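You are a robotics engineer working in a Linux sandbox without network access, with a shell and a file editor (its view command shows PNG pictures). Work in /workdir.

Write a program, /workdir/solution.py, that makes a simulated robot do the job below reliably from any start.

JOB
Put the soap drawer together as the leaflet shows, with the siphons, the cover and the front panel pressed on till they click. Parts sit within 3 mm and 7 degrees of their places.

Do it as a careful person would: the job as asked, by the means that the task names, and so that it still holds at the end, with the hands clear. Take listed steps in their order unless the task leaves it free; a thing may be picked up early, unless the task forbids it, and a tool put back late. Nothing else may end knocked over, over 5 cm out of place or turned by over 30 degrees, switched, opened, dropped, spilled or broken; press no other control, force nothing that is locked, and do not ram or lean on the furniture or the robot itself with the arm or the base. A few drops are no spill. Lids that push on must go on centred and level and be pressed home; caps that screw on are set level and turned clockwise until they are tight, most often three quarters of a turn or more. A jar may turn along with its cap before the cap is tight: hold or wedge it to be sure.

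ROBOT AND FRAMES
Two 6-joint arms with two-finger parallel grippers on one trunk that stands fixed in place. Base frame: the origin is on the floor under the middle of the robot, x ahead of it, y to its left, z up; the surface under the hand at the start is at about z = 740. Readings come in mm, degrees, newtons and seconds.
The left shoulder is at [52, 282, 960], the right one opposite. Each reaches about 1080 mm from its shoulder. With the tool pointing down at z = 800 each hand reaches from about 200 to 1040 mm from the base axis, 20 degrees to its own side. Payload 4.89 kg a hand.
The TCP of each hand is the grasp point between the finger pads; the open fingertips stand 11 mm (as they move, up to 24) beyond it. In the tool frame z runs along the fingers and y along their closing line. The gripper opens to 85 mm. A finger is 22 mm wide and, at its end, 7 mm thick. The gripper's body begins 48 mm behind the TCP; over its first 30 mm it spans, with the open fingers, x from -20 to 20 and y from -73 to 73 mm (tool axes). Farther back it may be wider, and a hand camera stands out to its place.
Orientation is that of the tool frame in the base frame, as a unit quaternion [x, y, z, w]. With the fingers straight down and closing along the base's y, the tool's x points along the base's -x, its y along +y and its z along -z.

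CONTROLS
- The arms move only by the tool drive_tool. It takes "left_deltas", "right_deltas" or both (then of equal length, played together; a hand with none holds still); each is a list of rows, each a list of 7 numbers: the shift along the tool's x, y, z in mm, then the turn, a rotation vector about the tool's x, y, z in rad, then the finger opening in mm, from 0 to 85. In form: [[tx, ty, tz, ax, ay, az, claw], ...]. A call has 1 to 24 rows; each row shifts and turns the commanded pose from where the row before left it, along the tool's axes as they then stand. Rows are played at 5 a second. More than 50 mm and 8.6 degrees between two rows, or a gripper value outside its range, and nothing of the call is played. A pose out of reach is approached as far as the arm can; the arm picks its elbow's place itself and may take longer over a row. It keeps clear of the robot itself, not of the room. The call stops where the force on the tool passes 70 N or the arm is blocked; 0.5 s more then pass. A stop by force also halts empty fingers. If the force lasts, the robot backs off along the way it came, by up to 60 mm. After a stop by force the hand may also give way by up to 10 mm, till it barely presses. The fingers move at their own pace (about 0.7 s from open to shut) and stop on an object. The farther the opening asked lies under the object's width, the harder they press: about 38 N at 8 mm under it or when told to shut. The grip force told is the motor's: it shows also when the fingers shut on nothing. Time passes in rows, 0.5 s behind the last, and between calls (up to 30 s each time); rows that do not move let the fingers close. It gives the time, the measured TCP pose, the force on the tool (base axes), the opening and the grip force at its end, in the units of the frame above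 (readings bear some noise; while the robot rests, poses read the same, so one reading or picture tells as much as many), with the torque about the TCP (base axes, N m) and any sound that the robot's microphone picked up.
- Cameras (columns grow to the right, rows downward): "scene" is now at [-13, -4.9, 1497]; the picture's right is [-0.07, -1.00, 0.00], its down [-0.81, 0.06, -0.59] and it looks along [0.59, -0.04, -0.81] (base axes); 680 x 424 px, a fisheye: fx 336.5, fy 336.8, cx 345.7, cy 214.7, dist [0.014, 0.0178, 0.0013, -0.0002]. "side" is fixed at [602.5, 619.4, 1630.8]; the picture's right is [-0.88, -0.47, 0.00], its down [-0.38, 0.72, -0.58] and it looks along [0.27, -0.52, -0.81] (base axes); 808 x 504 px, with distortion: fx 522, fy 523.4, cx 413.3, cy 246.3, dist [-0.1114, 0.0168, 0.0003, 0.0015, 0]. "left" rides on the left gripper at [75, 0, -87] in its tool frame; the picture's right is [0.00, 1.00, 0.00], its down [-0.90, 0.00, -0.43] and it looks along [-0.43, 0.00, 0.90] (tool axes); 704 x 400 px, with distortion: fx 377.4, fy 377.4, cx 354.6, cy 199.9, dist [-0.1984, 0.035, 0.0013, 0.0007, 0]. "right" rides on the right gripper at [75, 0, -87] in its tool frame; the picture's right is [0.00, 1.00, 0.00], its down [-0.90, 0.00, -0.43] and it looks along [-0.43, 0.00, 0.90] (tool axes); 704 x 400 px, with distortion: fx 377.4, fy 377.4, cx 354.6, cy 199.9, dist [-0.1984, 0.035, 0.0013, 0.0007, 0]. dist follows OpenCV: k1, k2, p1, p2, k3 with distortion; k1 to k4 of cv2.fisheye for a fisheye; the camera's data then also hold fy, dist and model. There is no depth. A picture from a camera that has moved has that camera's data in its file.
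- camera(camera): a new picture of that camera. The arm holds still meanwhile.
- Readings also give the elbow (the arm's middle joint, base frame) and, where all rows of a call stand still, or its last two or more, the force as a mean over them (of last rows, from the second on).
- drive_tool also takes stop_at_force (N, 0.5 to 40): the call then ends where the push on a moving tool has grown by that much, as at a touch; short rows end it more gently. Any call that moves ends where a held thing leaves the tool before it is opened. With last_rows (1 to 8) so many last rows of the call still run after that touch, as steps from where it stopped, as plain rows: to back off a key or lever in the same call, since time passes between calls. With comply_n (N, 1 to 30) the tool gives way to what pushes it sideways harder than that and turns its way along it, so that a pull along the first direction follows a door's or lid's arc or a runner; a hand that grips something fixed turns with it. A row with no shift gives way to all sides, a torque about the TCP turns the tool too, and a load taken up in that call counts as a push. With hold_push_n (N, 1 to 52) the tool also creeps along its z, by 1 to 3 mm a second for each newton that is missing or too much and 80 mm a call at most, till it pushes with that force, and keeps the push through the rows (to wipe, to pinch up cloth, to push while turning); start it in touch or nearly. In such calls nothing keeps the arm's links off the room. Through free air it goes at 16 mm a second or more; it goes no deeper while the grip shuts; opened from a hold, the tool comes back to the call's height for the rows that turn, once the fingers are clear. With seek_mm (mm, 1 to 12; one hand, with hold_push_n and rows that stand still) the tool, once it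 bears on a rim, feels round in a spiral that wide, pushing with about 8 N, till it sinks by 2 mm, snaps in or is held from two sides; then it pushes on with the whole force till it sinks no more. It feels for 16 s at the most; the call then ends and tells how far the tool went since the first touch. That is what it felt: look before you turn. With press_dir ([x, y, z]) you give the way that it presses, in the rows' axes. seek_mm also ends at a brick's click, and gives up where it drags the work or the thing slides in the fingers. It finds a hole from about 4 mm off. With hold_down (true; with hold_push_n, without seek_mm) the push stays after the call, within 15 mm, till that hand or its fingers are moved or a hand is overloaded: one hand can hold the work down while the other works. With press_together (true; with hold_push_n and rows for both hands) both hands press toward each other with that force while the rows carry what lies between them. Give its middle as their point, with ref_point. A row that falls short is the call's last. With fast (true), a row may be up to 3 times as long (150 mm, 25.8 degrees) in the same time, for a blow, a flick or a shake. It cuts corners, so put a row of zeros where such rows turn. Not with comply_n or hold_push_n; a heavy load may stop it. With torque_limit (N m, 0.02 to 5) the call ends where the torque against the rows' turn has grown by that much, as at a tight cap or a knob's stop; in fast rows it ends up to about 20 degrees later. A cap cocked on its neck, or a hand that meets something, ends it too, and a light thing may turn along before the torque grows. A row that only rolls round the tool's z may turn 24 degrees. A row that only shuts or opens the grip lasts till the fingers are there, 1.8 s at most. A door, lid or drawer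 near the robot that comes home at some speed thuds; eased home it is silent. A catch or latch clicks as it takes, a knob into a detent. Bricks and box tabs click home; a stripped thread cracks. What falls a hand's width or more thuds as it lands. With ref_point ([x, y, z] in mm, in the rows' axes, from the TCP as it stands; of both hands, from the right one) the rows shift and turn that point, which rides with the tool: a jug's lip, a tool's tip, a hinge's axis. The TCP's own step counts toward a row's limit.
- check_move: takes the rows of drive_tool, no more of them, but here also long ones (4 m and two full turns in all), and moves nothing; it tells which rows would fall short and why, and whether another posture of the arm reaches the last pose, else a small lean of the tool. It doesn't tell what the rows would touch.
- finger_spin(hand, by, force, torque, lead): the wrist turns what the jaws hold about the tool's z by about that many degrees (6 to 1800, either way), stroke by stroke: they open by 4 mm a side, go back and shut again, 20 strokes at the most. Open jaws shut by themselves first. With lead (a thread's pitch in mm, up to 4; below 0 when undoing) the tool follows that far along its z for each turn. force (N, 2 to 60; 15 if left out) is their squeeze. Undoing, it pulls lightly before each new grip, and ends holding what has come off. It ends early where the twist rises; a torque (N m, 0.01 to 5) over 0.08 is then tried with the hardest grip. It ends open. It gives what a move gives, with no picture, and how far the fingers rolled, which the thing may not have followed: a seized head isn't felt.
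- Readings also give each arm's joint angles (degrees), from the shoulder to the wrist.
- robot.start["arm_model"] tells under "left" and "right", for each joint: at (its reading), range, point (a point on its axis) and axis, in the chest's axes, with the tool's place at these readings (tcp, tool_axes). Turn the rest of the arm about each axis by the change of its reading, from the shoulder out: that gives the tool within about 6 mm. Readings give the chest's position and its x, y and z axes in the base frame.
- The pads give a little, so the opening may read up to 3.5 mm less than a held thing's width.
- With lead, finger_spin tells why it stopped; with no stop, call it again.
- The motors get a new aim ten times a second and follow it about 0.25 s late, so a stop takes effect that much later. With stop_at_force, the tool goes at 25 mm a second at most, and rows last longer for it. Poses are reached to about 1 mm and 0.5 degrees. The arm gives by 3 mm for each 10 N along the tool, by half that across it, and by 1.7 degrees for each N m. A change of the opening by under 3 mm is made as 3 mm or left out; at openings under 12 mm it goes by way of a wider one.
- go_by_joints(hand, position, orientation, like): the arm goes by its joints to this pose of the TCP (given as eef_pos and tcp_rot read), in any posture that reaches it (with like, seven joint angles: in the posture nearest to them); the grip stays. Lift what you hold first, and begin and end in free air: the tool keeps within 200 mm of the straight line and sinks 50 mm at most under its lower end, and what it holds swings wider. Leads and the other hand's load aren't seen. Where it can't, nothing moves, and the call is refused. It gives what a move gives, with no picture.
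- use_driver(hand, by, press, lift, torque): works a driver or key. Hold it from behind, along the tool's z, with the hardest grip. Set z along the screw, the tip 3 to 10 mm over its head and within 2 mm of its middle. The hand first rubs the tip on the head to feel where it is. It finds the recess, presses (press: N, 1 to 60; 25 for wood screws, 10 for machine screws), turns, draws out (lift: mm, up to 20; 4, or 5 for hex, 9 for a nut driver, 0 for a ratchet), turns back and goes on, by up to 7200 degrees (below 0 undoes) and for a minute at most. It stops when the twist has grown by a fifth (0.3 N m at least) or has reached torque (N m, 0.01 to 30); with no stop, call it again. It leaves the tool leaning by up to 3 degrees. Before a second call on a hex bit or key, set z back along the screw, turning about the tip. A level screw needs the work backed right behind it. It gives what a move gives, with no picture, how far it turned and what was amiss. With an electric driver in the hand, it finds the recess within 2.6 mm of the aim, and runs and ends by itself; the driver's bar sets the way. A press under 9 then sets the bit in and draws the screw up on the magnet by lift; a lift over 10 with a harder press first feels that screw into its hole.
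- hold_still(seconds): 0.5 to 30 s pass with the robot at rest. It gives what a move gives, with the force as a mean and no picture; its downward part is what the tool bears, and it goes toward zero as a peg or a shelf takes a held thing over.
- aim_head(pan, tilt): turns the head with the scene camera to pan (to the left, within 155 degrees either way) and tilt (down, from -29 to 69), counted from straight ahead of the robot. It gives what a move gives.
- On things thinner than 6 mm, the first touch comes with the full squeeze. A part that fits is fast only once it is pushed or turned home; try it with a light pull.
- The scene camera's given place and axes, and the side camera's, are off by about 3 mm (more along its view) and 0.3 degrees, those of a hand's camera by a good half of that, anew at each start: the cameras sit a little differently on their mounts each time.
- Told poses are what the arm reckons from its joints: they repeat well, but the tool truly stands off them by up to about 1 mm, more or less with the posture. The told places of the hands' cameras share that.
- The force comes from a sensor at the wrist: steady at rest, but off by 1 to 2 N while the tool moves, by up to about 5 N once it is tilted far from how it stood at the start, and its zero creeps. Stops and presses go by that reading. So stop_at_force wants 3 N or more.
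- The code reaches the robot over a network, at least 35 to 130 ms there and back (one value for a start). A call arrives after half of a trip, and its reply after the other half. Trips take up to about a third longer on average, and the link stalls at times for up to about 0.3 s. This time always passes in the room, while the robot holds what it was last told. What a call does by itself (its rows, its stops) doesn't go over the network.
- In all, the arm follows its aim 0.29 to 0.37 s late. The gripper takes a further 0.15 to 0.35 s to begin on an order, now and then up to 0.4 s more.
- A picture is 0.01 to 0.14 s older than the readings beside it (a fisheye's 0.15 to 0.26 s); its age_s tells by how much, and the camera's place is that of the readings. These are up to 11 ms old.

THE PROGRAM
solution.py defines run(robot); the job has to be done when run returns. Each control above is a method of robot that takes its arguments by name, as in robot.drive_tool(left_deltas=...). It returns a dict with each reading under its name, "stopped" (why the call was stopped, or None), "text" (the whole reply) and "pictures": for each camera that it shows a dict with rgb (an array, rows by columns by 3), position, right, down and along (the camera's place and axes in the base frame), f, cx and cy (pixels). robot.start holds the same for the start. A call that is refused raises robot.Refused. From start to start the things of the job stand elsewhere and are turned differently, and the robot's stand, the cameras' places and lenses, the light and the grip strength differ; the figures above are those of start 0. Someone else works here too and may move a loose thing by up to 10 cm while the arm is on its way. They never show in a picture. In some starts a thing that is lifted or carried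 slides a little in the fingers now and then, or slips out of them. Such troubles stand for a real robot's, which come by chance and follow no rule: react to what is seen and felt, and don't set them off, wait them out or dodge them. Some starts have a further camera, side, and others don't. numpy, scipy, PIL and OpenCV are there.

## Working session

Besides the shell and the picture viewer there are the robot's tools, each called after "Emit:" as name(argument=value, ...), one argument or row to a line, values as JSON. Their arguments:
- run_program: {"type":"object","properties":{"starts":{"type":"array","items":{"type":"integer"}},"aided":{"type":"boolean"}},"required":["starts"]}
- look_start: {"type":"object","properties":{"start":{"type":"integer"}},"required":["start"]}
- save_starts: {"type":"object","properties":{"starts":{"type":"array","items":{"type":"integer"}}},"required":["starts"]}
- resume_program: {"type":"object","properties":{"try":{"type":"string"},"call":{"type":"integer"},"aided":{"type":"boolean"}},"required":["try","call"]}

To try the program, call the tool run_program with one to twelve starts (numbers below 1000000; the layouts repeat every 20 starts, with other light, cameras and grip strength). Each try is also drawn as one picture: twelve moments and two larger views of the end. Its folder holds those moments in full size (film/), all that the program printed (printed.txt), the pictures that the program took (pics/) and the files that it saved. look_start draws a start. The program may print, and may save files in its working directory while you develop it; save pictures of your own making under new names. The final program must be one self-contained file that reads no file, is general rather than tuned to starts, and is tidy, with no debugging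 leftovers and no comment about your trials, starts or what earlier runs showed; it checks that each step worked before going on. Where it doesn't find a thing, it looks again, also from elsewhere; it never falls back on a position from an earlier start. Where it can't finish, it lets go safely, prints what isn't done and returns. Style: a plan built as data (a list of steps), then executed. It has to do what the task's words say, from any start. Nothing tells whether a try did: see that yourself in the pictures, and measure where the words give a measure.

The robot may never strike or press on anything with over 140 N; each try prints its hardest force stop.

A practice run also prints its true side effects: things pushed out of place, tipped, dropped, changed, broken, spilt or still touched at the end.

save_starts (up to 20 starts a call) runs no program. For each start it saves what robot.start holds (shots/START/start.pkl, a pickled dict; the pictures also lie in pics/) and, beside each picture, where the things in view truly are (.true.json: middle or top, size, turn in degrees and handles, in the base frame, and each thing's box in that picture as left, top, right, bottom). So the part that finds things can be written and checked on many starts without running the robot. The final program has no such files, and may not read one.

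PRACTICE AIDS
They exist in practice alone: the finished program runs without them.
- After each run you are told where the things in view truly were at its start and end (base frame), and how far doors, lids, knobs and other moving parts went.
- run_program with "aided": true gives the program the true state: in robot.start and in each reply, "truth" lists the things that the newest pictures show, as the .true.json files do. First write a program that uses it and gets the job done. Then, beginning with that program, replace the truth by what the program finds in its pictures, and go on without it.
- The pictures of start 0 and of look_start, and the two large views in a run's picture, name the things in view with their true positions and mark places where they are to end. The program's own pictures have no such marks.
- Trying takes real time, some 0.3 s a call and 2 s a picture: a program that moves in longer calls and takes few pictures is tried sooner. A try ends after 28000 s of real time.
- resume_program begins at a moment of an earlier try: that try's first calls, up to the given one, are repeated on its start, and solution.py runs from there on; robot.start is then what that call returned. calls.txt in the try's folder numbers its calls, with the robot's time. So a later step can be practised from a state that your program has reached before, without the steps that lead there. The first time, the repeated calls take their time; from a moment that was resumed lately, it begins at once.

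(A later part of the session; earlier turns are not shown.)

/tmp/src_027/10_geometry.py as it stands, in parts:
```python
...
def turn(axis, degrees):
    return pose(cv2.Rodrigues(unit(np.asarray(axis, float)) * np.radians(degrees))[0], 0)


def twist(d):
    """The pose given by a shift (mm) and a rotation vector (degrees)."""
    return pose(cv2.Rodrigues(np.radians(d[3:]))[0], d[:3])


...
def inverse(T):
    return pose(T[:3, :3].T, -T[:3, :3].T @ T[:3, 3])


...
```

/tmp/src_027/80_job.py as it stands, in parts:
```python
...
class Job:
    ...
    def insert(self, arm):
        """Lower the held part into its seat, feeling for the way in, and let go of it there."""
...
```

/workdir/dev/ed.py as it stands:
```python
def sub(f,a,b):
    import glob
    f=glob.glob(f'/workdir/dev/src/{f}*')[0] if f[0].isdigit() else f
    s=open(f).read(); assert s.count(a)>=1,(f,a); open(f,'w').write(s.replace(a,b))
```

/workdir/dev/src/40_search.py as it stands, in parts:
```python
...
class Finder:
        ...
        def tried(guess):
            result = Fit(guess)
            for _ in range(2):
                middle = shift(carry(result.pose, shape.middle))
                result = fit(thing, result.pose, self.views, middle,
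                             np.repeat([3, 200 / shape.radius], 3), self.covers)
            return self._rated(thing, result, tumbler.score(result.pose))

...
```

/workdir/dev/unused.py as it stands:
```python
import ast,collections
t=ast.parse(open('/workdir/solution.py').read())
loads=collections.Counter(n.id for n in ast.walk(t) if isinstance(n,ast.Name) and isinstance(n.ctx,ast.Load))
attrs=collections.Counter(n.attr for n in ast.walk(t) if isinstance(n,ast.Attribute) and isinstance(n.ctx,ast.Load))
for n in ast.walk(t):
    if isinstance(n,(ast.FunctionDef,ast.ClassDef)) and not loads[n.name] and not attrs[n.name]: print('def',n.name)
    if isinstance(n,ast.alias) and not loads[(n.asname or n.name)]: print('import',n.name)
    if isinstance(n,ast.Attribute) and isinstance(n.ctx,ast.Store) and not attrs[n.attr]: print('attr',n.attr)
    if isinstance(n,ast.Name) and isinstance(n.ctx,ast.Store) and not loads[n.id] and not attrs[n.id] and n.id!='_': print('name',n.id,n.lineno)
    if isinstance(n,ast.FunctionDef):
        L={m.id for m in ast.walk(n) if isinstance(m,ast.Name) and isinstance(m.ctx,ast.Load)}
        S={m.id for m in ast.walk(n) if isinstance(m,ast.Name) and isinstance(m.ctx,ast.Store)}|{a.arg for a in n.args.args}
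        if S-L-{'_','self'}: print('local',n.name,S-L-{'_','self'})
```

```bash
cd /workdir/dev && cat src/20_models.py; cat build.py; cat sx.py; cat sm.sh
```

```text
# ----------------------------------------------------------------------------
# The gripper and its grasps
# ----------------------------------------------------------------------------

UPRIGHT = np.eye(4)
HALF_TURNS = np.array([UPRIGHT, turn(Z, 180)])
ALL_ROUND = np.array([turn(Z, a) for a in range(0, 360, 15)])
SHUT, AJAR = 2.0, 7.0  # openings beyond a thing's width: about to hold it, and in a tight spot


@dataclass(eq=False)
class Grasp:
    pose: np.ndarray     # the tool in the thing's frame
    width: float
    cost: float
    spare: float = 12.0  # the fingers open this much wider than the thing
    glide: float = 0.0   # they find no room at the seat, and let go this far above it


def fingertip(gap):
    """How far the fingertips stand beyond the TCP at an opening."""
    return np.sqrt(57.5 ** 2 - (gap / 2 - 5.5) ** 2) - 33


def hand_balls(gap):
    """The gripper and its camera as balls (x, y, z, radius) in the tool frame."""
    y, tip = gap / 2, fingertip(gap)
    knuckle = np.array([0, 55 + 0.085 * gap, -63 - 0.28 * gap, 14])
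    joint = np.array([0, y + 24, tip - 51, 12])
    finger = [(x, y + 3.5, tip - z, 4) for x in (-7.5, 0, 7.5) for z in (3.5, 11, 19, 27, 34)]
    finger += [(0, y + 9.5, tip - 17, 7), (0, y + 12, tip - 31, 10), joint, (joint + knuckle) / 2,
               knuckle, (0, 22, -68, 22)]
    for x in (-11, 11):
        finger += [(x, y + 8, tip - 45, 8), (x, y + 20, tip - 51, 7),
                   (x, y / 2 + 11, tip / 2 - 61, 9)]
    finger = np.array(finger, float)
    return np.vstack([finger, finger * [1, -1, 1, 1],
                      [(0, 0, -68, 21), (0, 0, -108, 42), (50, 0, -105, 14), (80, 0, -97, 25)]])


def either_way(*leans):
    return sorted({sign * lean for lean in leans for sign in (-1, 1)})


SMALL_LEANS = either_way(0, 8, 15, 22, 30, 38, 45)


def pinches(frame, width, floor, bite, leans, cost=0.0):
    """Grasps that close along a frame's y and lean from its z. The fingertips reach bite
    beyond its z axis, and their lowest corner stays at the height floor."""
    return [Grasp(frame
                  @ shift(0, 0, floor + bite * np.cos(np.radians(lean))
                          + 11 * abs(np.sin(np.radians(lean))))
                  @ turn(Y, 180 + lean) @ shift(0, 0, bite - fingertip(width)), width, cost)
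            for lean in leans]


@functools.cache
def pinch_families(thing):
    """For each span of a thing and each side to come from: the span's width, the tool poses that
    pinch it more or less deeply, and their costs."""
    families = []
    spots = patch(range(-20, 21), [0], range(-12, 10))
    tips = patch(np.arange(-9, 10, 1.5), [0], np.arange(-3, 10, 1.5))
    on_pad = np.minimum(11 - np.abs(tips[:, :1] - spots[:, 0]), tips[:, 2:] - spots[:, 2])
    for (middle, axis, width), angle in itertools.product(thing.spans, range(0, 360, 15)):
        frame = shift(middle) @ turn_onto(Y, axis) @ turn(Y, angle)
        depths = [-thing.shape.distance(carry(frame, spots + side * (width / 2 - 1) * Y))
                  for side in (-1, 1)]
        touching = np.isclose(depths, 1, atol=0.12).all(0)
        hold = np.minimum(on_pad[:, touching].max(1, initial=1), 8)
        poses = frame @ [shift(tip - fingertip(width) * Z) for tip in tips]
        hands = np.array([placed(poses, hand_balls(width + spare)) for spare in (SHUT, AJAR)])
        room_shut, room_open = (thing.shape.distance(hands[..., :3]) - hands[..., 3]).min(-1)
        costs = 3 + 60 / hold ** 2 + np.abs(tips[:, 0]) / 8 + 4 * np.maximum(2 - room_open, 0)
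        good = (hold > 1.4) & (room_shut > -0.6)
        if good.any():
            families.append((width, poses[good], costs[good]))
    return families


# ----------------------------------------------------------------------------
# The things of the job
# ----------------------------------------------------------------------------

TINTS = {"pale": (1, -2, 1), "grey": (-1, -1, 2), "blue": (-1, 0, 1), "yellow": (0.7, 0.3, -1),
         "wood": (1, -0.7, -0.3), "dark": (0, -1, 0)}


@dataclass(eq=False)
class Seat:
    pose: np.ndarray     # the part's place in the drawer
    entry: float         # the part is clear of the drawer this far above it
    mouth: float         # and meets its post or guide this far above it
    play: tuple          # by how much it may be off in x and y as it enters
    clicks: bool = True


@dataclass(eq=False)
class Thing:
    name: str
    colour: str
    shape: Shape
    rests: list           # the ways it can lie, each a pose on a table top at the origin
    twins: np.ndarray = field(default_factory=lambda: UPRIGHT[None])  # its symmetries
    shading: float = 0.0  # weight of light and shade, beside colour, in finding its edges
    marks: tuple = ()     # (side, dark points, light points, contrast): they tell its sides apart
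    grasps: tuple = ()
    spans: tuple = ()     # (middle, axis, width): where it has opposite faces
    safe_rests: int = 1   # so many of the first rests are fit to set it down in
    seat: Seat = None


def as_balls(thing, T, radius=0.0):
    points = thing.shape.points
    return np.insert(carry(T, points[::max(1, len(points) // 120)]), 3, radius, 1)


def resting(shape, rotation, height=0.0):
    points = carry(rotation, shape.points)
    return shift(*-carry(rotation, shape.middle)[:2], height - points[:, 2].min()) @ rotation


def make_drawer():
    walls = [(-110, 110, -56, 56, 0, 3.5), (-110, 110, -56, -53.5, 0, 55),
             (-110, 110, 53.5, 56, 0, 55), (-110, 110, -1.25, 1.25, 0, 55),
             (-110, -107.5, -56, 56, 0, 55), (107.5, 110, -56, 56, 0, 55),
             (-11.25, -8.75, 0, 56, 0, 55), (48.75, 51.25, 0, 56, 0, 35)]
    ribs = [(x, x + 3.5, y, y + 5, 0, 46) for x in (-36, -27.5) for y in (-53.5, -6.25)]
    rail = [(110, 114, -12, 12, 0, 45), (114, 118, -22, 22, 0, 45), (115, 117, -19, 19, 45, 52)]
    shape = Shape(walls + ribs + rail, [(20, 27.4, 6, 0, 35), (79.5, 27.4, 4.5, 0, 35)])
    return Thing("drawer", "pale", shape, [UPRIGHT], shading=1.0,
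                 grasps=[grasp for x in (-60, 15, 70) for flip in HALF_TURNS
                         for grasp in pinches(shift(x, 0, 0) @ flip, 2.5, 38, 14, SMALL_LEANS,
                                              abs(x) / 60)])


def make_flap():
    shape = Shape([(-2, 2, -25, 25, 0, 36.2), (-5.8, 5.8, -11.7, 11.7, 36.2, 49.8)], step=1.5)
    rests = [resting(shape, turn(Y, 84)), resting(shape, UPRIGHT, 6), resting(shape, UPRIGHT),
             resting(shape, turn(Y, 180))]
    lying = pinches(inverse(rests[0]) @ shift(24, 0, 0), 24, 1.8, 15, (0, 38, 45), 2.0)
    return Thing("flap", "blue", shape, rests, HALF_TURNS, shading=0.2,
                 grasps=pinches(turn(Z, 90), 12, 33, 12, SMALL_LEANS)
                 + [replace(grasp, pose=grasp.pose @ flip, glide=18.0)
                    for grasp in lying for flip in HALF_TURNS],
                 spans=[((0, 0, 43), X, 11.6), ((0, 0, 43), Y, 23.4), ((0, 0, 28), Y, 50),
                        ((0, 0, 7), Y, 50), ((0, 0, 24.9), Z, 49.8), ((0, 0, 8), X, 4),
                        ((0, 17, 8), X, 4), ((0, 19, 27), X, 4), ((5.6, 0, 43), Z, 13.6)],
                 seat=Seat(shift(-30, -27.4, 3.5), 51.5, 49, (3, 1), clicks=False))


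def make_siphon(colour, radius, post_x):
    shape = Shape(cylinders=[(0, 0, radius, 0, 27), (0, 0, 16, 27, 30), (0, 0, 7, 30, 46)],
                  step=1.5)
    lying = 90 - np.degrees(np.arctan2(16 - radius, 27))
    rests = [resting(shape, turn(Y, a)) for a in (0, lying, 119, 180)]
    return Thing(colour + " siphon", colour, shape, rests, ALL_ROUND,
                 grasps=pinches(UPRIGHT, 14, 31.5, 9, either_way(*SMALL_LEANS, 52, 60, 68, 76, 90))
                 + pinches(turn(Y, 180), 2 * radius, -25, 6, either_way(45, 60, 75, 90), 0.5),
                 spans=[((0, 0, 41), Y, 14), ((0, 0, 28.5), Y, 32), ((0, 0, 8), Y, 2 * radius),
                        ((0, 0, 23), Z, 46), ((radius + 5, 0, 28.5), Z, 3)],
                 safe_rests=2, seat=Seat(shift(post_x, 27.4, 7), 48, 28, (1.6, 1.6)))


def make_cover():
    shape = Shape([(-60.5, 60.5, 16, 28.5, 6, 9), (-60.5, 60.5, -28.5, -16, 6, 9),
                   (-60.5, -47, -16, 16, 6, 9), (47, 60.5, -16, 16, 6, 9),
                   (-16, 16, -16, 16, 6, 9), (-7, 7, -15, 15, 9, 23),
                   (-56, 56, 22.5, 25, 0, 6), (-56, 56, -25, -22.5, 0, 6)], step=2)
    return Thing("cover", "grey", shape, [UPRIGHT, resting(shape, turn(Y, 180))], HALF_TURNS,
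                 shading=0.5,
                 grasps=pinches(turn(Z, 90), 14, 10.5, 10, SMALL_LEANS)
                 + pinches(UPRIGHT, 30, 10.5, 10, SMALL_LEANS, 1.0),
                 spans=[((0, 0, 17), X, 14), ((0, 0, 17), Y, 30), ((0, 0, 7.5), Y, 57),
                        ((45, 0, 7.5), Y, 57), ((54, 0, 7.5), Z, 3), ((25, 22, 4.5), Z, 9),
                        ((0, 0, 7.5), X, 32), ((53.75, 0, 7.5), X, 13.5),
                        ((31, 22.25, 7), Y, 12.5)],
                 seat=Seat(shift(49.4, 27.4, 49.3), 6, 6, (1.6, 1.6)))


def make_panel():
    shape = Shape([(-11.8, 11.8, -75, 75, 0, 72)], step=2.5)
    rests = [resting(shape, r) for r in (UPRIGHT, turn(X, 90), turn(X, -90), turn(Y, -90),
                                         turn(Y, 90), turn(X, 180))]
    grasps, wide_leans = [], either_way(0, 20, 35, 45, 55)
    for flip in turn(Z, 90) @ HALF_TURNS:
        grasps += pinches(shift(0, -14, 0) @ flip, 23.6, 57.5, 9, either_way(0, 8, 15, 22, 30))
        grasps += pinches(flip, 23.6, 40, 16, wide_leans)
        for flat, along in itertools.product(rests[3:5], (-30, 0, 30)):
            grasps += pinches(inverse(flat) @ flip @ shift(along, 0, 0), 72, 3, 8, wide_leans,
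                              abs(along) / 100)
    across = range(-44, 45, 4)
    round_groove = [patch([-12.2], (-44, -36, -28, 28, 36, 44), (15, 25)),
                    patch([-12.2], (-10, 0, 10), (55, 62, 68))]
    marks = [(X, patch([12.2], across, (15, 20, 25)), patch([12.2], across, (42, 65)), 0.6),
             (-X, patch([-12.2], range(-13, 14, 2), (5, 12, 19)), np.vstack(round_groove), 0.3)]
    spans = [((0, y, z), X, 23.6) for y in (-62, -30, 30, 62) for z in (12, 60)]
    return Thing("front panel", "pale", shape, rests, shading=1.0, marks=marks, grasps=grasps,
                 spans=spans + [((0, y, 36), Z, 72) for y in (-60, -30, 30, 60)], safe_rests=5,
                 seat=Seat(shift(122.9, 0, 0), 57, 50, (1, 3)))


DRAWER, FLAP, COVER, PANEL = make_drawer(), make_flap(), make_cover(), make_panel()
BLUE_SIPHON, YELLOW_SIPHON = make_siphon("blue", 10.2, 20), make_siphon("yellow", 8.8, 79.5)
BLOCK = Thing("slotted block", "wood",
              Shape([(-30, -3, -35, 35, 0, 18), (3, 30, -35, 35, 0, 18), (-3, 3, -35, 35, 0, 6)]),
              [UPRIGHT], HALF_TURNS)
LEAFLET = Thing("leaflet", "pale", Shape([(-210, 210, -148, 148, -3, 0)], step=8),
                [shift(0, 0, 133) @ turn(X, 63)], shading=1.0)
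OPEN_PADS = Thing("finger pads", "dark", Shape([(-9.6, 9.6, 42, 45.1, -28, 9.3),
                                                (-9.6, 9.6, -45.1, -42, -28, 9.3)], step=1), [])
THINGS = (LEAFLET, DRAWER, PANEL, COVER, BLOCK, FLAP, BLUE_SIPHON, YELLOW_SIPHON)
import glob,sys,os
os.chdir('/workdir/dev')
s='\n\n\n'.join(open(f).read().strip('\n') for f in sorted(glob.glob('src/*.py')))+'\n'
if 'final' not in sys.argv: s+=open('devlog.py').read()
for a in sys.argv[1:]:
    if a.endswith('.py'): s+=open(a).read()
compile(s,'solution.py','exec'); open('../solution.py','w').write(s); print(len(s.split('\n')),'lines')
# sx.py run n : all views of an examination with the tumbled fit, and the alignment shifts
import sys,time; A=sys.argv[1:]; sys.argv=sys.argv[:1]
__name__='x'; exec(open('sf.py').read())
ims=[]
for a in A:
    run,n=a.split(':'); e=pickle.load(open(f'../runs/{run}/ex.pkl','rb'))[int(n)]
    th=BY[e['thing']]; V=[rec_view(run,r) for r in e['views']]; E=[v.eye.copy() for v in V]; fd=Finder(V,{BY[k]:T for k,T in e['found'].items()})
    q=fd.find_tumbled(th,e['point'],e['hints']); print(a,'%.2f/%.2f'%(q.support,q.weakest),carry(q.pose,th.shape.middle).round(1),'tilt %.0f'%angle_between(q.pose[:3,2],Z),*[(v.eye-x).round(1) for v,x in zip(V,E)])
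    pickle.dump((e['thing'],q.pose,e['found']),open(f'/tmp/tum_{run}_{n}.pkl','wb'))
    ims+=[overlay(v,[(th.shape,q.pose)],1,crop=(220,190)) for v in V]+[np.zeros((190,220,3),np.uint8)]*(7-len(V))
grid(ims,7)
import resource; print(resource.getrusage(0).ru_maxrss//1000,'MB')
#!/bin/bash
for r in "$@"; do echo == $(basename $r); grep -E "MISHAP|HANDLING|TUMBLED|PUSHED|FORCED" $r/log.txt | grep -v "drawer None" | sed -E "s/, array.*/ st)/; s/ +/ /g; s/HANDLING/H/; s/'//g; s/, False//; s/ siphon//; s/front //; s/has slipped.*/slipped/; s/ true \[[^]]*\]/ true/; s/(left|right), /\1 /; s/, lean /\//; s/, cost /:/; s/, 12.0//; s/, 7.0/*/; s/FORCED DROP [a-z]+/DROP/; s/TUMBLED(#[0-9]+) [a-z]+/T\1/; s/H [a-z]+ \((.)[a-z]+ /(\1/; s/ \[[^]]*\]//" | cut -c1-100 | tr '\n' '|' | sed 's/MISHAP/\n  M/g'; echo; done
```

```bash
cd /workdir/dev && export OMP_NUM_THREADS=1 OPENBLAS_NUM_THREADS=1 && diff -rq src /tmp/src_027; cat > /tmp/fix1.py <<'EOF'
import sys; sys.path.insert(0,'/workdir/dev')
from ed import sub
sub('60','''        arrived = not stopped and np.abs(off).max() < 4
        self.aim = self.aim @ twist(0.3 * off) if arrived else self.tool
''','''        worst = np.inf if stopped else np.abs(off).max()
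        self.aim = self.aim @ twist(0.3 * off) if worst < 4 else self.tool
''')
sub('60','''        return arrived
''','''        return worst < 10
''')
sub('40','''        flipped = [tried(best.pose @ pivot @ turn(axis, 180) @ inverse(pivot))
                   for axis in (X, Y, Z)]
''','''        flipped = [tried(best.pose @ pivot @ turn(axis, angle) @ inverse(pivot))
                   for axis in (X, Y, Z) for angle in (90, 180, 270)]
''')
EOF
python3 /tmp/fix1.py && diff -r /tmp/src_027 src; grep -n "arm.move\|\.move(" src/*.py
```

```text
diff -r /tmp/src_027/40_search.py src/40_search.py
267,268c267,268
<         flipped = [tried(best.pose @ pivot @ turn(axis, 180) @ inverse(pivot))
<                    for axis in (X, Y, Z)]
---
>         flipped = [tried(best.pose @ pivot @ turn(axis, angle) @ inverse(pivot))
>                    for axis in (X, Y, Z) for angle in (90, 180, 270)]
diff -r /tmp/src_027/60_arms.py src/60_arms.py
121,122c121,122
<         arrived = not stopped and np.abs(off).max() < 4
<         self.aim = self.aim @ twist(0.3 * off) if arrived else self.tool
---
>         worst = np.inf if stopped else np.abs(off).max()
>         self.aim = self.aim @ twist(0.3 * off) if worst < 4 else self.tool
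125c125
<         return arrived
---
>         return worst < 10
src/60_arms.py:112:        if not self.move(*goals, **options):
src/80_job.py:137:        arm.move(goal, stop_at_force=TOUCH_N, step=5)
src/80_job.py:162:            arm.move(low, stop_at_force=2 * TOUCH_N, step=3)
src/80_job.py:180:        arm.move(shift(0, 0, 4) @ goal, shift(0, 0, -7) @ goal, stop_at_force=3.5, step=(4, 0.8))
src/80_job.py:229:            arm.move(*(shift(0, 0, height) @ goal for height in heights), stop_at_force=TOUCH_N,
src/80_job.py:263:        touched = not arm.move(shift(0, 0, 8) @ goal, shift(0, 0, -7) @ goal, stop_at_force=TOUCH_N,
src/80_job.py:311:                    arm.move(arm.aim @ STANDOFF, shift(0, 0, 50) @ arm.aim @ STANDOFF, step=15)
src/80_job.py:316:        if self.rig.clicked or not arm.move(clear, stop_at_force=2 * TOUCH_N, step=5):
```

```bash
cd /workdir/dev && export OMP_NUM_THREADS=1 OPENBLAS_NUM_THREADS=1 && python3 build.py && time python3 sx.py 027_start72:0 027_start72:1 2>&1 | tail -5
```

```text
1896 lines
027_start72:0 0.83/0.74 [586.6   7.8 769.3] tilt 90 [ 0.8 -0.2 -1.6] [ 0.5 -0.3 -1.9] [ 0.2  0.  -1.7] [ 0.7  0.1 -1.5] [-0.7 -0.2 -1.5] [ 0.6 -1.  -1.1] [ 0.9 -0.5 -1.2]
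027_start72:1 0.85/0.80 [586.1   8.1 769.3] tilt 90 [ 0.7 -0.  -1.6] [ 0.4  0.6 -1.7] [ 0.5  0.2 -1.5] [-0.7  0.7 -1.8] [ 0.4 -0.5 -1.1] [ 0.3 -0.7 -1.5] [ 0.8 -0.1 -1.5]
336 MB
real	0m22.457s
user	0m21.955s
sys	0m0.399s
```

View /workdir/dev/v/a.jpg

```text
The path /workdir/dev/v/a.jpg does not exist. Please provide a valid path.
```

```bash
cd /workdir/dev && grep -n "def grid" -A8 *.py | head -20; ls -lt /workdir/v /workdir/dev/v 2>/dev/null | head
```

```text
dbg.py:16:def grid(ims,cols,out='/workdir/v/a.jpg'):
dbg.py-17-    h=max(i.shape[0] for i in ims);w=max(i.shape[1] for i in ims)
dbg.py-18-    ims=[cv2.copyMakeBorder(i,0,h-i.shape[0],0,w-i.shape[1],0) for i in ims]
dbg.py-19-    while len(ims)%cols: ims.append(np.zeros_like(ims[0]))
dbg.py-20-    cv2.imwrite(out,np.vstack([np.hstack(ims[i:i+cols]) for i in range(0,len(ims),cols)]),[cv2.IMWRITE_JPEG_QUALITY,90])
dbg.py-21-def ortho(view,T,o,u,v,ur,vr,s,g=5,gamma=1):
dbg.py-22-    U,V=np.meshgrid(np.arange(ur[0],ur[1],1/s),np.arange(vr[1],vr[0],-1/s))
dbg.py-23-    m=view.project(carry(T,np.array(o)+U[...,None]*u+V[...,None]*v)).astype(np.float32)
dbg.py-24-    im=cv2.remap(view.rgb[...,::-1].copy(),m[...,0],m[...,1],cv2.INTER_CUBIC); lo,hi=np.percentile(im,[.5,99.8]); im=(255*((im-lo)/(hi-lo)).clip(0,1)**gamma).astype(np.uint8); ov=im.copy()
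/workdir/v:
total 4348
-rw-r--r-- 1 agent agent 116629 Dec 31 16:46 a.jpg
-rw-r--r-- 1 agent agent 227521 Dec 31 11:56 p0.jpg
-rw-r--r-- 1 agent agent 225818 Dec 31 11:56 p10.jpg
-rw-r--r-- 1 agent agent 141376 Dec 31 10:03 t22.jpg
-rw-r--r-- 1 agent agent 139651 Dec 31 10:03 t25.jpg
-rw-r--r-- 1 agent agent  27489 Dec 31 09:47 t05.jpg
-rw-r--r-- 1 agent agent  90799 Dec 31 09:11 t26.jpg
-rw-r--r-- 1 agent agent 125639 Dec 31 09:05 b.jpg
```

View /workdir/v/a.jpg

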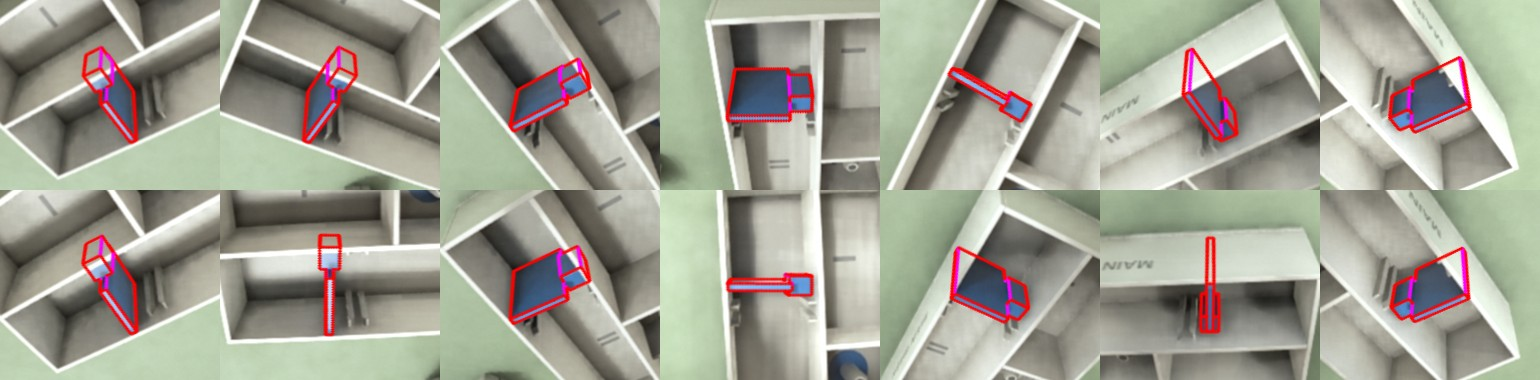

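```bash
cd /workdir/dev && awk 'length>100' src/*.py | wc -l; python3 build.py final && python3 unused.py; rm -rf /tmp/src_028; cp -r src /tmp/src_028; grep -n "open(\|pickle\|truth\|imwrite" ../solution.py; head -40 ../solution.py; cat chk.py
```

```text
0
1828 lines
def run
def __init__
def __init__
def __init__
def __init__
def __init__
def __init__
def __init__
def __init__
def __init__
"""Puts the soap drawer together: flap, siphons, cover and front panel.

Each thing is found by fitting a model of its edges to the camera pictures. A planner picks the
hand and the grasp, and sets a part down to grasp it anew where one carry will not do. Parts are
lined up by the hand's camera, lowered by feel and pressed till they click. After a mishap the
table is looked over again and the step begins afresh. The plan stands at the end of the file.
"""

import functools
import itertools
from dataclasses import dataclass, field, replace

import cv2
import numpy as np
from scipy import ndimage
from scipy.spatial.transform import Rotation

# ----------------------------------------------------------------------------
# Poses (4 x 4 matrices, mm)
# ----------------------------------------------------------------------------

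X, Y, Z = np.eye(3)
TABLE_Z = 740.0


def unit(v):
    return v / np.maximum(np.linalg.norm(v, axis=-1, keepdims=True), 1e-9)


def pose(rotation, position):
    T = np.eye(4)
    T[:3, :3], T[:3, 3] = rotation, position
    return T


def shift(*position):
    return pose(np.eye(3), np.ravel(position))


def turn(axis, degrees):
# chk.py: lines "start  drawer(x y z yaw) flap(..) blue(x y z) yellow(x y z) cover(..) panel(..)" on stdin
import sys,numpy as np
SEAT=dict(flap=(-34,-27.4,769,180),blue=(16,27.4,770,0),yellow=(75.5,27.4,770,0),cover=(45.4,27.4,801,180),panel=(118.6,0,776,360))
for l in sys.stdin:
    if not l.strip(): continue
    s,*v=l.split(); v=list(map(float,v)); x,y,z,a=v[:4]; v=v[4:]; c,n=np.cos(np.radians(a)),np.sin(np.radians(a)); o=[]
    for k,(u,w,h,per) in SEAT.items():
        p,v=v[:3],v[3:]; e=np.hypot(p[0]-x-c*u+n*w,p[1]-y-n*u-c*w); t=''
        if per: t='/%.0f°'%abs((v[0]-a+per/2)%per-per/2); v=v[1:]
        o.append(f'{k[:2]} {e:.1f},{p[2]-h:+.0f}{t}')
    print(s,*o,sep='  ')
```

Emit:
run_program(
  starts=[210,211,212,213,214,215,216,217,218,219],
)

```text
start 210: the program ran to its end; ended at 376 s after 194 calls; force stops 0; side effects: none; picture: runs/028_start210/film.png
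truly, at the start (base frame, mm): soap drawer middle [836.0, 58.0, 767.0], turned -146.0 degrees; liquid flap middle [931.0, 295.0, 771.0], turned -85.0 degrees; softener siphon middle [845.0, 239.0, 755.0], turned 72.0 degrees; bleach siphon middle [760.0, 332.0, 754.0], turned 112.0 degrees; siphon cover middle [870.0, -133.0, 751.0], turned 79.0 degrees; drawer front panel middle [755.0, -202.0, 752.0], turned 16.0 degrees; slotted block middle [931.0, 295.0, 749.0], turned -85.0 degrees
truly, at the end (base frame, mm): soap drawer middle [833.0, 59.0, 767.0], turned -146.0 degrees; liquid flap middle [847.0, 100.0, 769.0], turned -146.0 degrees; softener siphon middle [835.0, 27.0, 770.0], turned -146.0 degrees; bleach siphon middle [786.0, -5.0, 770.0], turned -135.0 degrees; siphon cover middle [811.0, 11.0, 801.0], turned 34.0 degrees; drawer front panel middle [735.0, -7.0, 776.0], turned -146.0 degrees
The soap drawer is put together.

start 211: the program ran to its end; ended at 309 s after 145 calls; force stops 0; side effects: none; picture: runs/028_start211/film.png
truly, at the start (base frame, mm): soap drawer middle [808.0, -60.0, 767.0], turned -107.0 degrees; liquid flap middle [830.0, 175.0, 771.0], turned -96.0 degrees; softener siphon middle [651.0, 44.0, 755.0], turned -54.0 degrees; bleach siphon middle [732.0, 276.0, 763.0], turned -88.0 degrees; siphon cover middle [977.0, -350.0, 751.0], turned -81.0 degrees; drawer front panel middle [752.0, -367.0, 776.0], turned 168.0 degrees; slotted block middle [830.0, 175.0, 749.0], turned -96.0 degrees
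truly, at the end (base frame, mm): soap drawer middle [810.0, -59.0, 767.0], turned -107.0 degrees; liquid flap middle [794.0, -19.0, 769.0], turned -107.0 degrees; softener siphon middle [831.0, -82.0, 770.0], turned 41.0 degrees; bleach siphon middle [813.0, -139.0, 770.0], turned -142.0 degrees; siphon cover middle [822.0, -110.0, 801.0], turned -107.0 degrees; drawer front panel middle [775.0, -172.0, 776.0], turned -107.0 degrees
The soap drawer is put together.

start 212: the program ran to its end; ended at 424 s after 201 calls; force stops 0; side effects: none; picture: runs/028_start212/film.png
truly, at the start (base frame, mm): soap drawer middle [644.0, 10.0, 767.0], turned -27.0 degrees; liquid flap middle [756.0, 197.0, 771.0], turned -88.0 degrees; softener siphon middle [662.0, 174.0, 755.0], turned -64.0 degrees; bleach siphon middle [643.0, 389.0, 754.0], turned 10.0 degrees; siphon cover middle [676.0, -287.0, 751.0], turned -94.0 degrees; drawer front panel middle [604.0, -198.0, 776.0], turned 174.0 degrees; slotted block middle [756.0, 197.0, 749.0], turned -88.0 degrees
truly, at the end (base frame, mm): soap drawer middle [645.0, 11.0, 767.0], turned -27.0 degrees; liquid flap middle [602.0, 3.0, 769.0], turned 153.0 degrees; softener siphon middle [672.0, 28.0, 770.0], turned 97.0 degrees; bleach siphon middle [724.0, 1.0, 770.0], turned 24.0 degrees; siphon cover middle [698.0, 15.0, 801.0], turned -27.0 degrees; drawer front panel middle [751.0, -43.0, 776.0], turned -28.0 degrees
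press the yellow siphon onto its post: the yellow siphon has slipped out of the fingers
The soap drawer is put together.

start 213: the program ran to its end; ended at 323 s after 157 calls; force stops 0; side effects: none; picture: runs/028_start213/film.png
truly, at the start (base frame, mm): soap drawer middle [755.0, 92.0, 767.0], turned -161.0 degrees; liquid flap middle [876.0, 283.0, 771.0], turned -107.0 degrees; softener siphon middle [762.0, 240.0, 755.0], turned -42.0 degrees; bleach siphon middle [604.0, 331.0, 754.0], turned -133.0 degrees; siphon cover middle [764.0, -316.0, 751.0], turned 137.0 degrees; drawer front panel middle [605.0, -138.0, 776.0], turned 168.0 degrees; slotted block middle [876.0, 283.0, 749.0], turned -107.0 degrees
truly, at the end (base frame, mm): soap drawer middle [756.0, 90.0, 767.0], turned -161.0 degrees; liquid flap middle [779.0, 127.0, 769.0], turned -161.0 degrees; softener siphon middle [750.0, 59.0, 770.0], turned 34.0 degrees; bleach siphon middle [694.0, 40.0, 770.0], turned 51.0 degrees; siphon cover middle [723.0, 49.0, 801.0], turned -161.0 degrees; drawer front panel middle [645.0, 51.0, 776.0], turned -161.0 degrees
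The soap drawer is put together.

start 214: the program ran to its end; ended at 396 s after 196 calls; force stops 0; side effects: none; picture: runs/028_start214/film.png
truly, at the start (base frame, mm): soap drawer middle [742.0, 25.0, 767.0], turned 13.0 degrees; liquid flap middle [798.0, 185.0, 771.0], turned -118.0 degrees; softener siphon middle [625.0, 179.0, 755.0], turned 159.0 degrees; bleach siphon middle [849.0, 335.0, 754.0], turned -154.0 degrees; siphon cover middle [761.0, -207.0, 751.0], turned -102.0 degrees; drawer front panel middle [637.0, -188.0, 752.0], turned 16.0 degrees; slotted block middle [798.0, 185.0, 749.0], turned -118.0 degrees
truly, at the end (base frame, mm): soap drawer middle [743.0, 26.0, 767.0], turned 13.0 degrees; liquid flap middle [716.0, -8.0, 769.0], turned -167.0 degrees; softener siphon middle [753.0, 56.0, 770.0], turned -45.0 degrees; bleach siphon middle [810.0, 69.0, 770.0], turned 43.0 degrees; siphon cover middle [781.0, 63.0, 801.0], turned 13.0 degrees; drawer front panel middle [858.0, 53.0, 776.0], turned 13.0 degrees
The soap drawer is put together.

start 215: the program ran to its end; ended at 304 s after 147 calls; force stops 0; side effects: none; picture: runs/028_start215/film.png
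truly, at the start (base frame, mm): soap drawer middle [761.0, -134.0, 767.0], turned 15.0 degrees; liquid flap middle [895.0, 64.0, 771.0], turned -58.0 degrees; softener siphon middle [653.0, 109.0, 755.0], turned 177.0 degrees; bleach siphon middle [621.0, 265.0, 763.0], turned -63.0 degrees; siphon cover middle [985.0, -332.0, 751.0], turned -32.0 degrees; drawer front panel middle [705.0, -311.0, 776.0], turned 176.0 degrees
truly, at the end (base frame, mm): soap drawer middle [762.0, -132.0, 767.0], turned 15.0 degrees; liquid flap middle [736.0, -167.0, 769.0], turned -165.0 degrees; softener siphon middle [770.0, -102.0, 770.0], turned 93.0 degrees; bleach siphon middle [827.0, -87.0, 770.0], turned -133.0 degrees; siphon cover middle [799.0, -94.0, 801.0], turned 15.0 degrees; drawer front panel middle [876.0, -102.0, 776.0], turned 15.0 degrees
The soap drawer is put together.

start 216: the program ran to its end; ended at 312 s after 160 calls; force stops 0; side effects: none; picture: runs/028_start216/film.png
truly, at the start (base frame, mm): soap drawer middle [709.0, -15.0, 767.0], turned 114.0 degrees; liquid flap middle [866.0, 144.0, 771.0], turned -96.0 degrees; softener siphon middle [640.0, 166.0, 763.0], turned -97.0 degrees; bleach siphon middle [824.0, 260.0, 763.0], turned -82.0 degrees; siphon cover middle [873.0, -280.0, 751.0], turned 10.0 degrees; drawer front panel middle [603.0, -231.0, 752.0], turned -56.0 degrees
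truly, at the end (base frame, mm): soap drawer middle [706.0, -16.0, 767.0], turned 114.0 degrees; liquid flap middle [744.0, -36.0, 769.0], turned -66.0 degrees; softener siphon middle [675.0, -12.0, 770.0], turned -113.0 degrees; bleach siphon middle [650.0, 42.0, 770.0], turned 162.0 degrees; siphon cover middle [662.0, 14.0, 801.0], turned 114.0 degrees; drawer front panel middle [657.0, 92.0, 776.0], turned 114.0 degrees
The soap drawer is put together.

start 217: the program ran to its end; ended at 750 s after 344 calls; force stops 0; side effects: none; picture: runs/028_start217/film.png
truly, at the start (base frame, mm): soap drawer middle [853.0, 94.0, 767.0], turned -93.0 degrees; liquid flap middle [903.0, 311.0, 771.0], turned -109.0 degrees; softener siphon middle [764.0, 300.0, 755.0], turned -154.0 degrees; bleach siphon middle [698.0, 447.0, 754.0], turned 37.0 degrees; siphon cover middle [835.0, -163.0, 751.0], turned -108.0 degrees; drawer front panel middle [697.0, -78.0, 752.0], turned -30.0 degrees; slotted block middle [903.0, 311.0, 749.0], turned -109.0 degrees
truly, at the end (base frame, mm): soap drawer middle [854.0, 94.0, 767.0], turned -93.0 degrees; liquid flap middle [829.0, 129.0, 769.0], turned -93.0 degrees; softener siphon middle [880.0, 76.0, 770.0], turned 30.0 degrees; bleach siphon middle [877.0, 17.0, 770.0], turned -106.0 degrees; siphon cover middle [879.0, 47.0, 801.0], turned -93.0 degrees; drawer front panel middle [848.0, -24.0, 776.0], turned -93.0 degrees
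press the blue siphon onto its post: the blue siphon has slipped out of the fingers
press the cover on over the siphons: the cover has been moved
press the front panel down its rail: the left hand stopped in row 24 (left hand): the held thing left the tool; the commanded pose is now the measured one
press the front panel down its rail: the front panel is not where it was
The soap drawer is put together.

start 218: the program ran to its end; ended at 414 s after 205 calls; force stops 0; side effects: none; picture: runs/028_start218/film.png
truly, at the start (base frame, mm): soap drawer middle [717.0, 24.0, 767.0], turned -100.0 degrees; liquid flap middle [889.0, 255.0, 771.0], turned -113.0 degrees; softener siphon middle [764.0, 213.0, 763.0], turned -74.0 degrees; bleach siphon middle [639.0, 202.0, 763.0], turned -82.0 degrees; siphon cover middle [813.0, -277.0, 751.0], turned -72.0 degrees; drawer front panel middle [678.0, -251.0, 752.0], turned -16.0 degrees; slotted block middle [889.0, 255.0, 749.0], turned -113.0 degrees
truly, at the end (base frame, mm): soap drawer middle [715.0, 23.0, 767.0], turned -99.0 degrees; liquid flap middle [693.0, 61.0, 769.0], turned -99.0 degrees; softener siphon middle [739.0, 3.0, 770.0], turned -115.0 degrees; bleach siphon middle [729.0, -55.0, 770.0], turned -133.0 degrees; siphon cover middle [734.0, -26.0, 801.0], turned -100.0 degrees; drawer front panel middle [695.0, -93.0, 776.0], turned -99.0 degrees
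press the cover on over the siphons: the cover has been moved
The soap drawer is put together.

start 219: the program ran to its end; ended at 535 s after 258 calls; force stops 0; side effects: none; picture: runs/028_start219/film.png
truly, at the start (base frame, mm): soap drawer middle [789.0, 152.0, 767.0], turned 96.0 degrees; liquid flap middle [807.0, 337.0, 771.0], turned -91.0 degrees; softener siphon middle [658.0, 273.0, 763.0], turned -112.0 degrees; bleach siphon middle [599.0, 449.0, 754.0], turned -46.0 degrees; siphon cover middle [768.0, -107.0, 751.0], turned 8.0 degrees; drawer front panel middle [578.0, 41.0, 752.0], turned 155.0 degrees; slotted block middle [807.0, 337.0, 749.0], turned -91.0 degrees
truly, at the end (base frame, mm): soap drawer middle [786.0, 156.0, 767.0], turned 96.0 degrees; liquid flap middle [817.0, 125.0, 769.0], turned -84.0 degrees; softener siphon middle [758.0, 169.0, 770.0], turned -162.0 degrees; bleach siphon middle [752.0, 228.0, 770.0], turned 48.0 degrees; siphon cover middle [755.0, 199.0, 801.0], turned 95.0 degrees; drawer front panel middle [775.0, 274.0, 776.0], turned 95.0 degrees
press the yellow siphon onto its post: the yellow siphon has slipped out of the fingers
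press the front panel down its rail: the left hand stopped in row 6 (left hand): the held thing left the tool; the commanded pose is now the measured one
press the front panel down its rail: the front panel has slipped out of the fingers
The soap drawer is put together.
```

```bash
cd /workdir/dev && cp ../solution.py /tmp/solution_028.py && python3 chk.py <<'EOF'
210 833 59 767 -146 847 100 769 -146 835 27 770 786 -5 770 811 11 801 34 735 -7 776 -146
211 810 -59 767 -107 794 -19 769 -107 831 -82 770 813 -139 770 822 -110 801 -107 775 -172 776 -107
212 645 11 767 -27 602 3 769 153 672 28 770 724 1 770 698 15 801 -27 751 -43 776 -28
213 756 90 767 -161 779 127 769 -161 750 59 770 694 40 770 723 49 801 -161 645 51 776 -161
214 743 26 767 13 716 -8 769 -167 753 56 770 810 69 770 781 63 801 13 858 53 776 13
215 762 -132 767 15 736 -167 769 -165 770 -102 770 827 -87 770 799 -94 801 15 876 -102 776 15
216 706 -16 767 114 744 -36 769 -66 675 -12 770 650 42 770 662 14 801 114 657 92 776 114
217 854 94 767 -93 829 129 769 -93 880 76 770 877 17 770 879 47 801 -93 848 -24 776 -93
218 715 23 767 -99 693 61 769 -99 739 3 770 729 -55 770 734 -26 801 -100 695 -93 776 -99
219 786 156 767 96 817 125 769 -84 758 169 770 752 228 770 755 199 801 95 775 274 776 95
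EOF
ls ../runs/028_start217; for s in 210 211 212 213 214 215 216 217 218 219; do echo -n "$s clicks: "; grep -ciE "snap|click" ../runs/028_start$s/calls.txt; done; head -5 ../runs/028_start217/calls.txt | cut -c1-200
```

```text
210  fl 1.3,+0/0°  bl 0.3,+0  ye 1.0,+0  co 0.3,+0/0°  pa 0.5,+0/0°
211  fl 0.6,+0/0°  bl 0.6,+0  ye 1.1,+0  co 1.0,+0/0°  pa 0.5,+0/0°
212  fl 1.0,+0/0°  bl 0.3,+0  ye 0.7,+0  co 0.2,+0/0°  pa 0.4,+0/1°
213  fl 0.2,+0/0°  bl 0.2,+0  ye 0.7,+0  co 1.1,+0/0°  pa 1.2,+0/0°
214  fl 0.3,+0/0°  bl 0.6,+0  ye 0.8,+0  co 0.1,+0/0°  pa 0.6,+0/0°
215  fl 0.4,+0/0°  bl 0.7,+0  ye 1.3,+0  co 0.3,+0/0°  pa 0.9,+0/0°
216  fl 0.9,+0/0°  bl 0.8,+0  ye 0.3,+0  co 0.6,+0/0°  pa 0.8,+0/0°
217  fl 0.7,+0/0°  bl 0.8,+0  ye 0.4,+0  co 0.2,+0/0°  pa 0.5,+0/0°
218  fl 0.3,+0/0°  bl 0.6,+0  ye 1.5,+0  co 1.0,+0/1°  pa 1.8,+0/0°
219  fl 0.2,+0/0°  bl 0.9,+0  ye 1.2,+0  co 1.2,+0/1°  pa 1.4,+0/1°
calls.txt
film
film.png
pics
printed.txt
solution.py
210 clicks: 0
211 clicks: 0
212 clicks: 0
213 clicks: 0
214 clicks: 0
215 clicks: 0
216 clicks: 0
217 clicks: 0
218 clicks: 0
219 clicks: 0
1 2.8 s drive_tool
2 6.2 s drive_tool
3 7.3 s aim_head
4 7.4 s camera
5 10.8 s drive_tool
```

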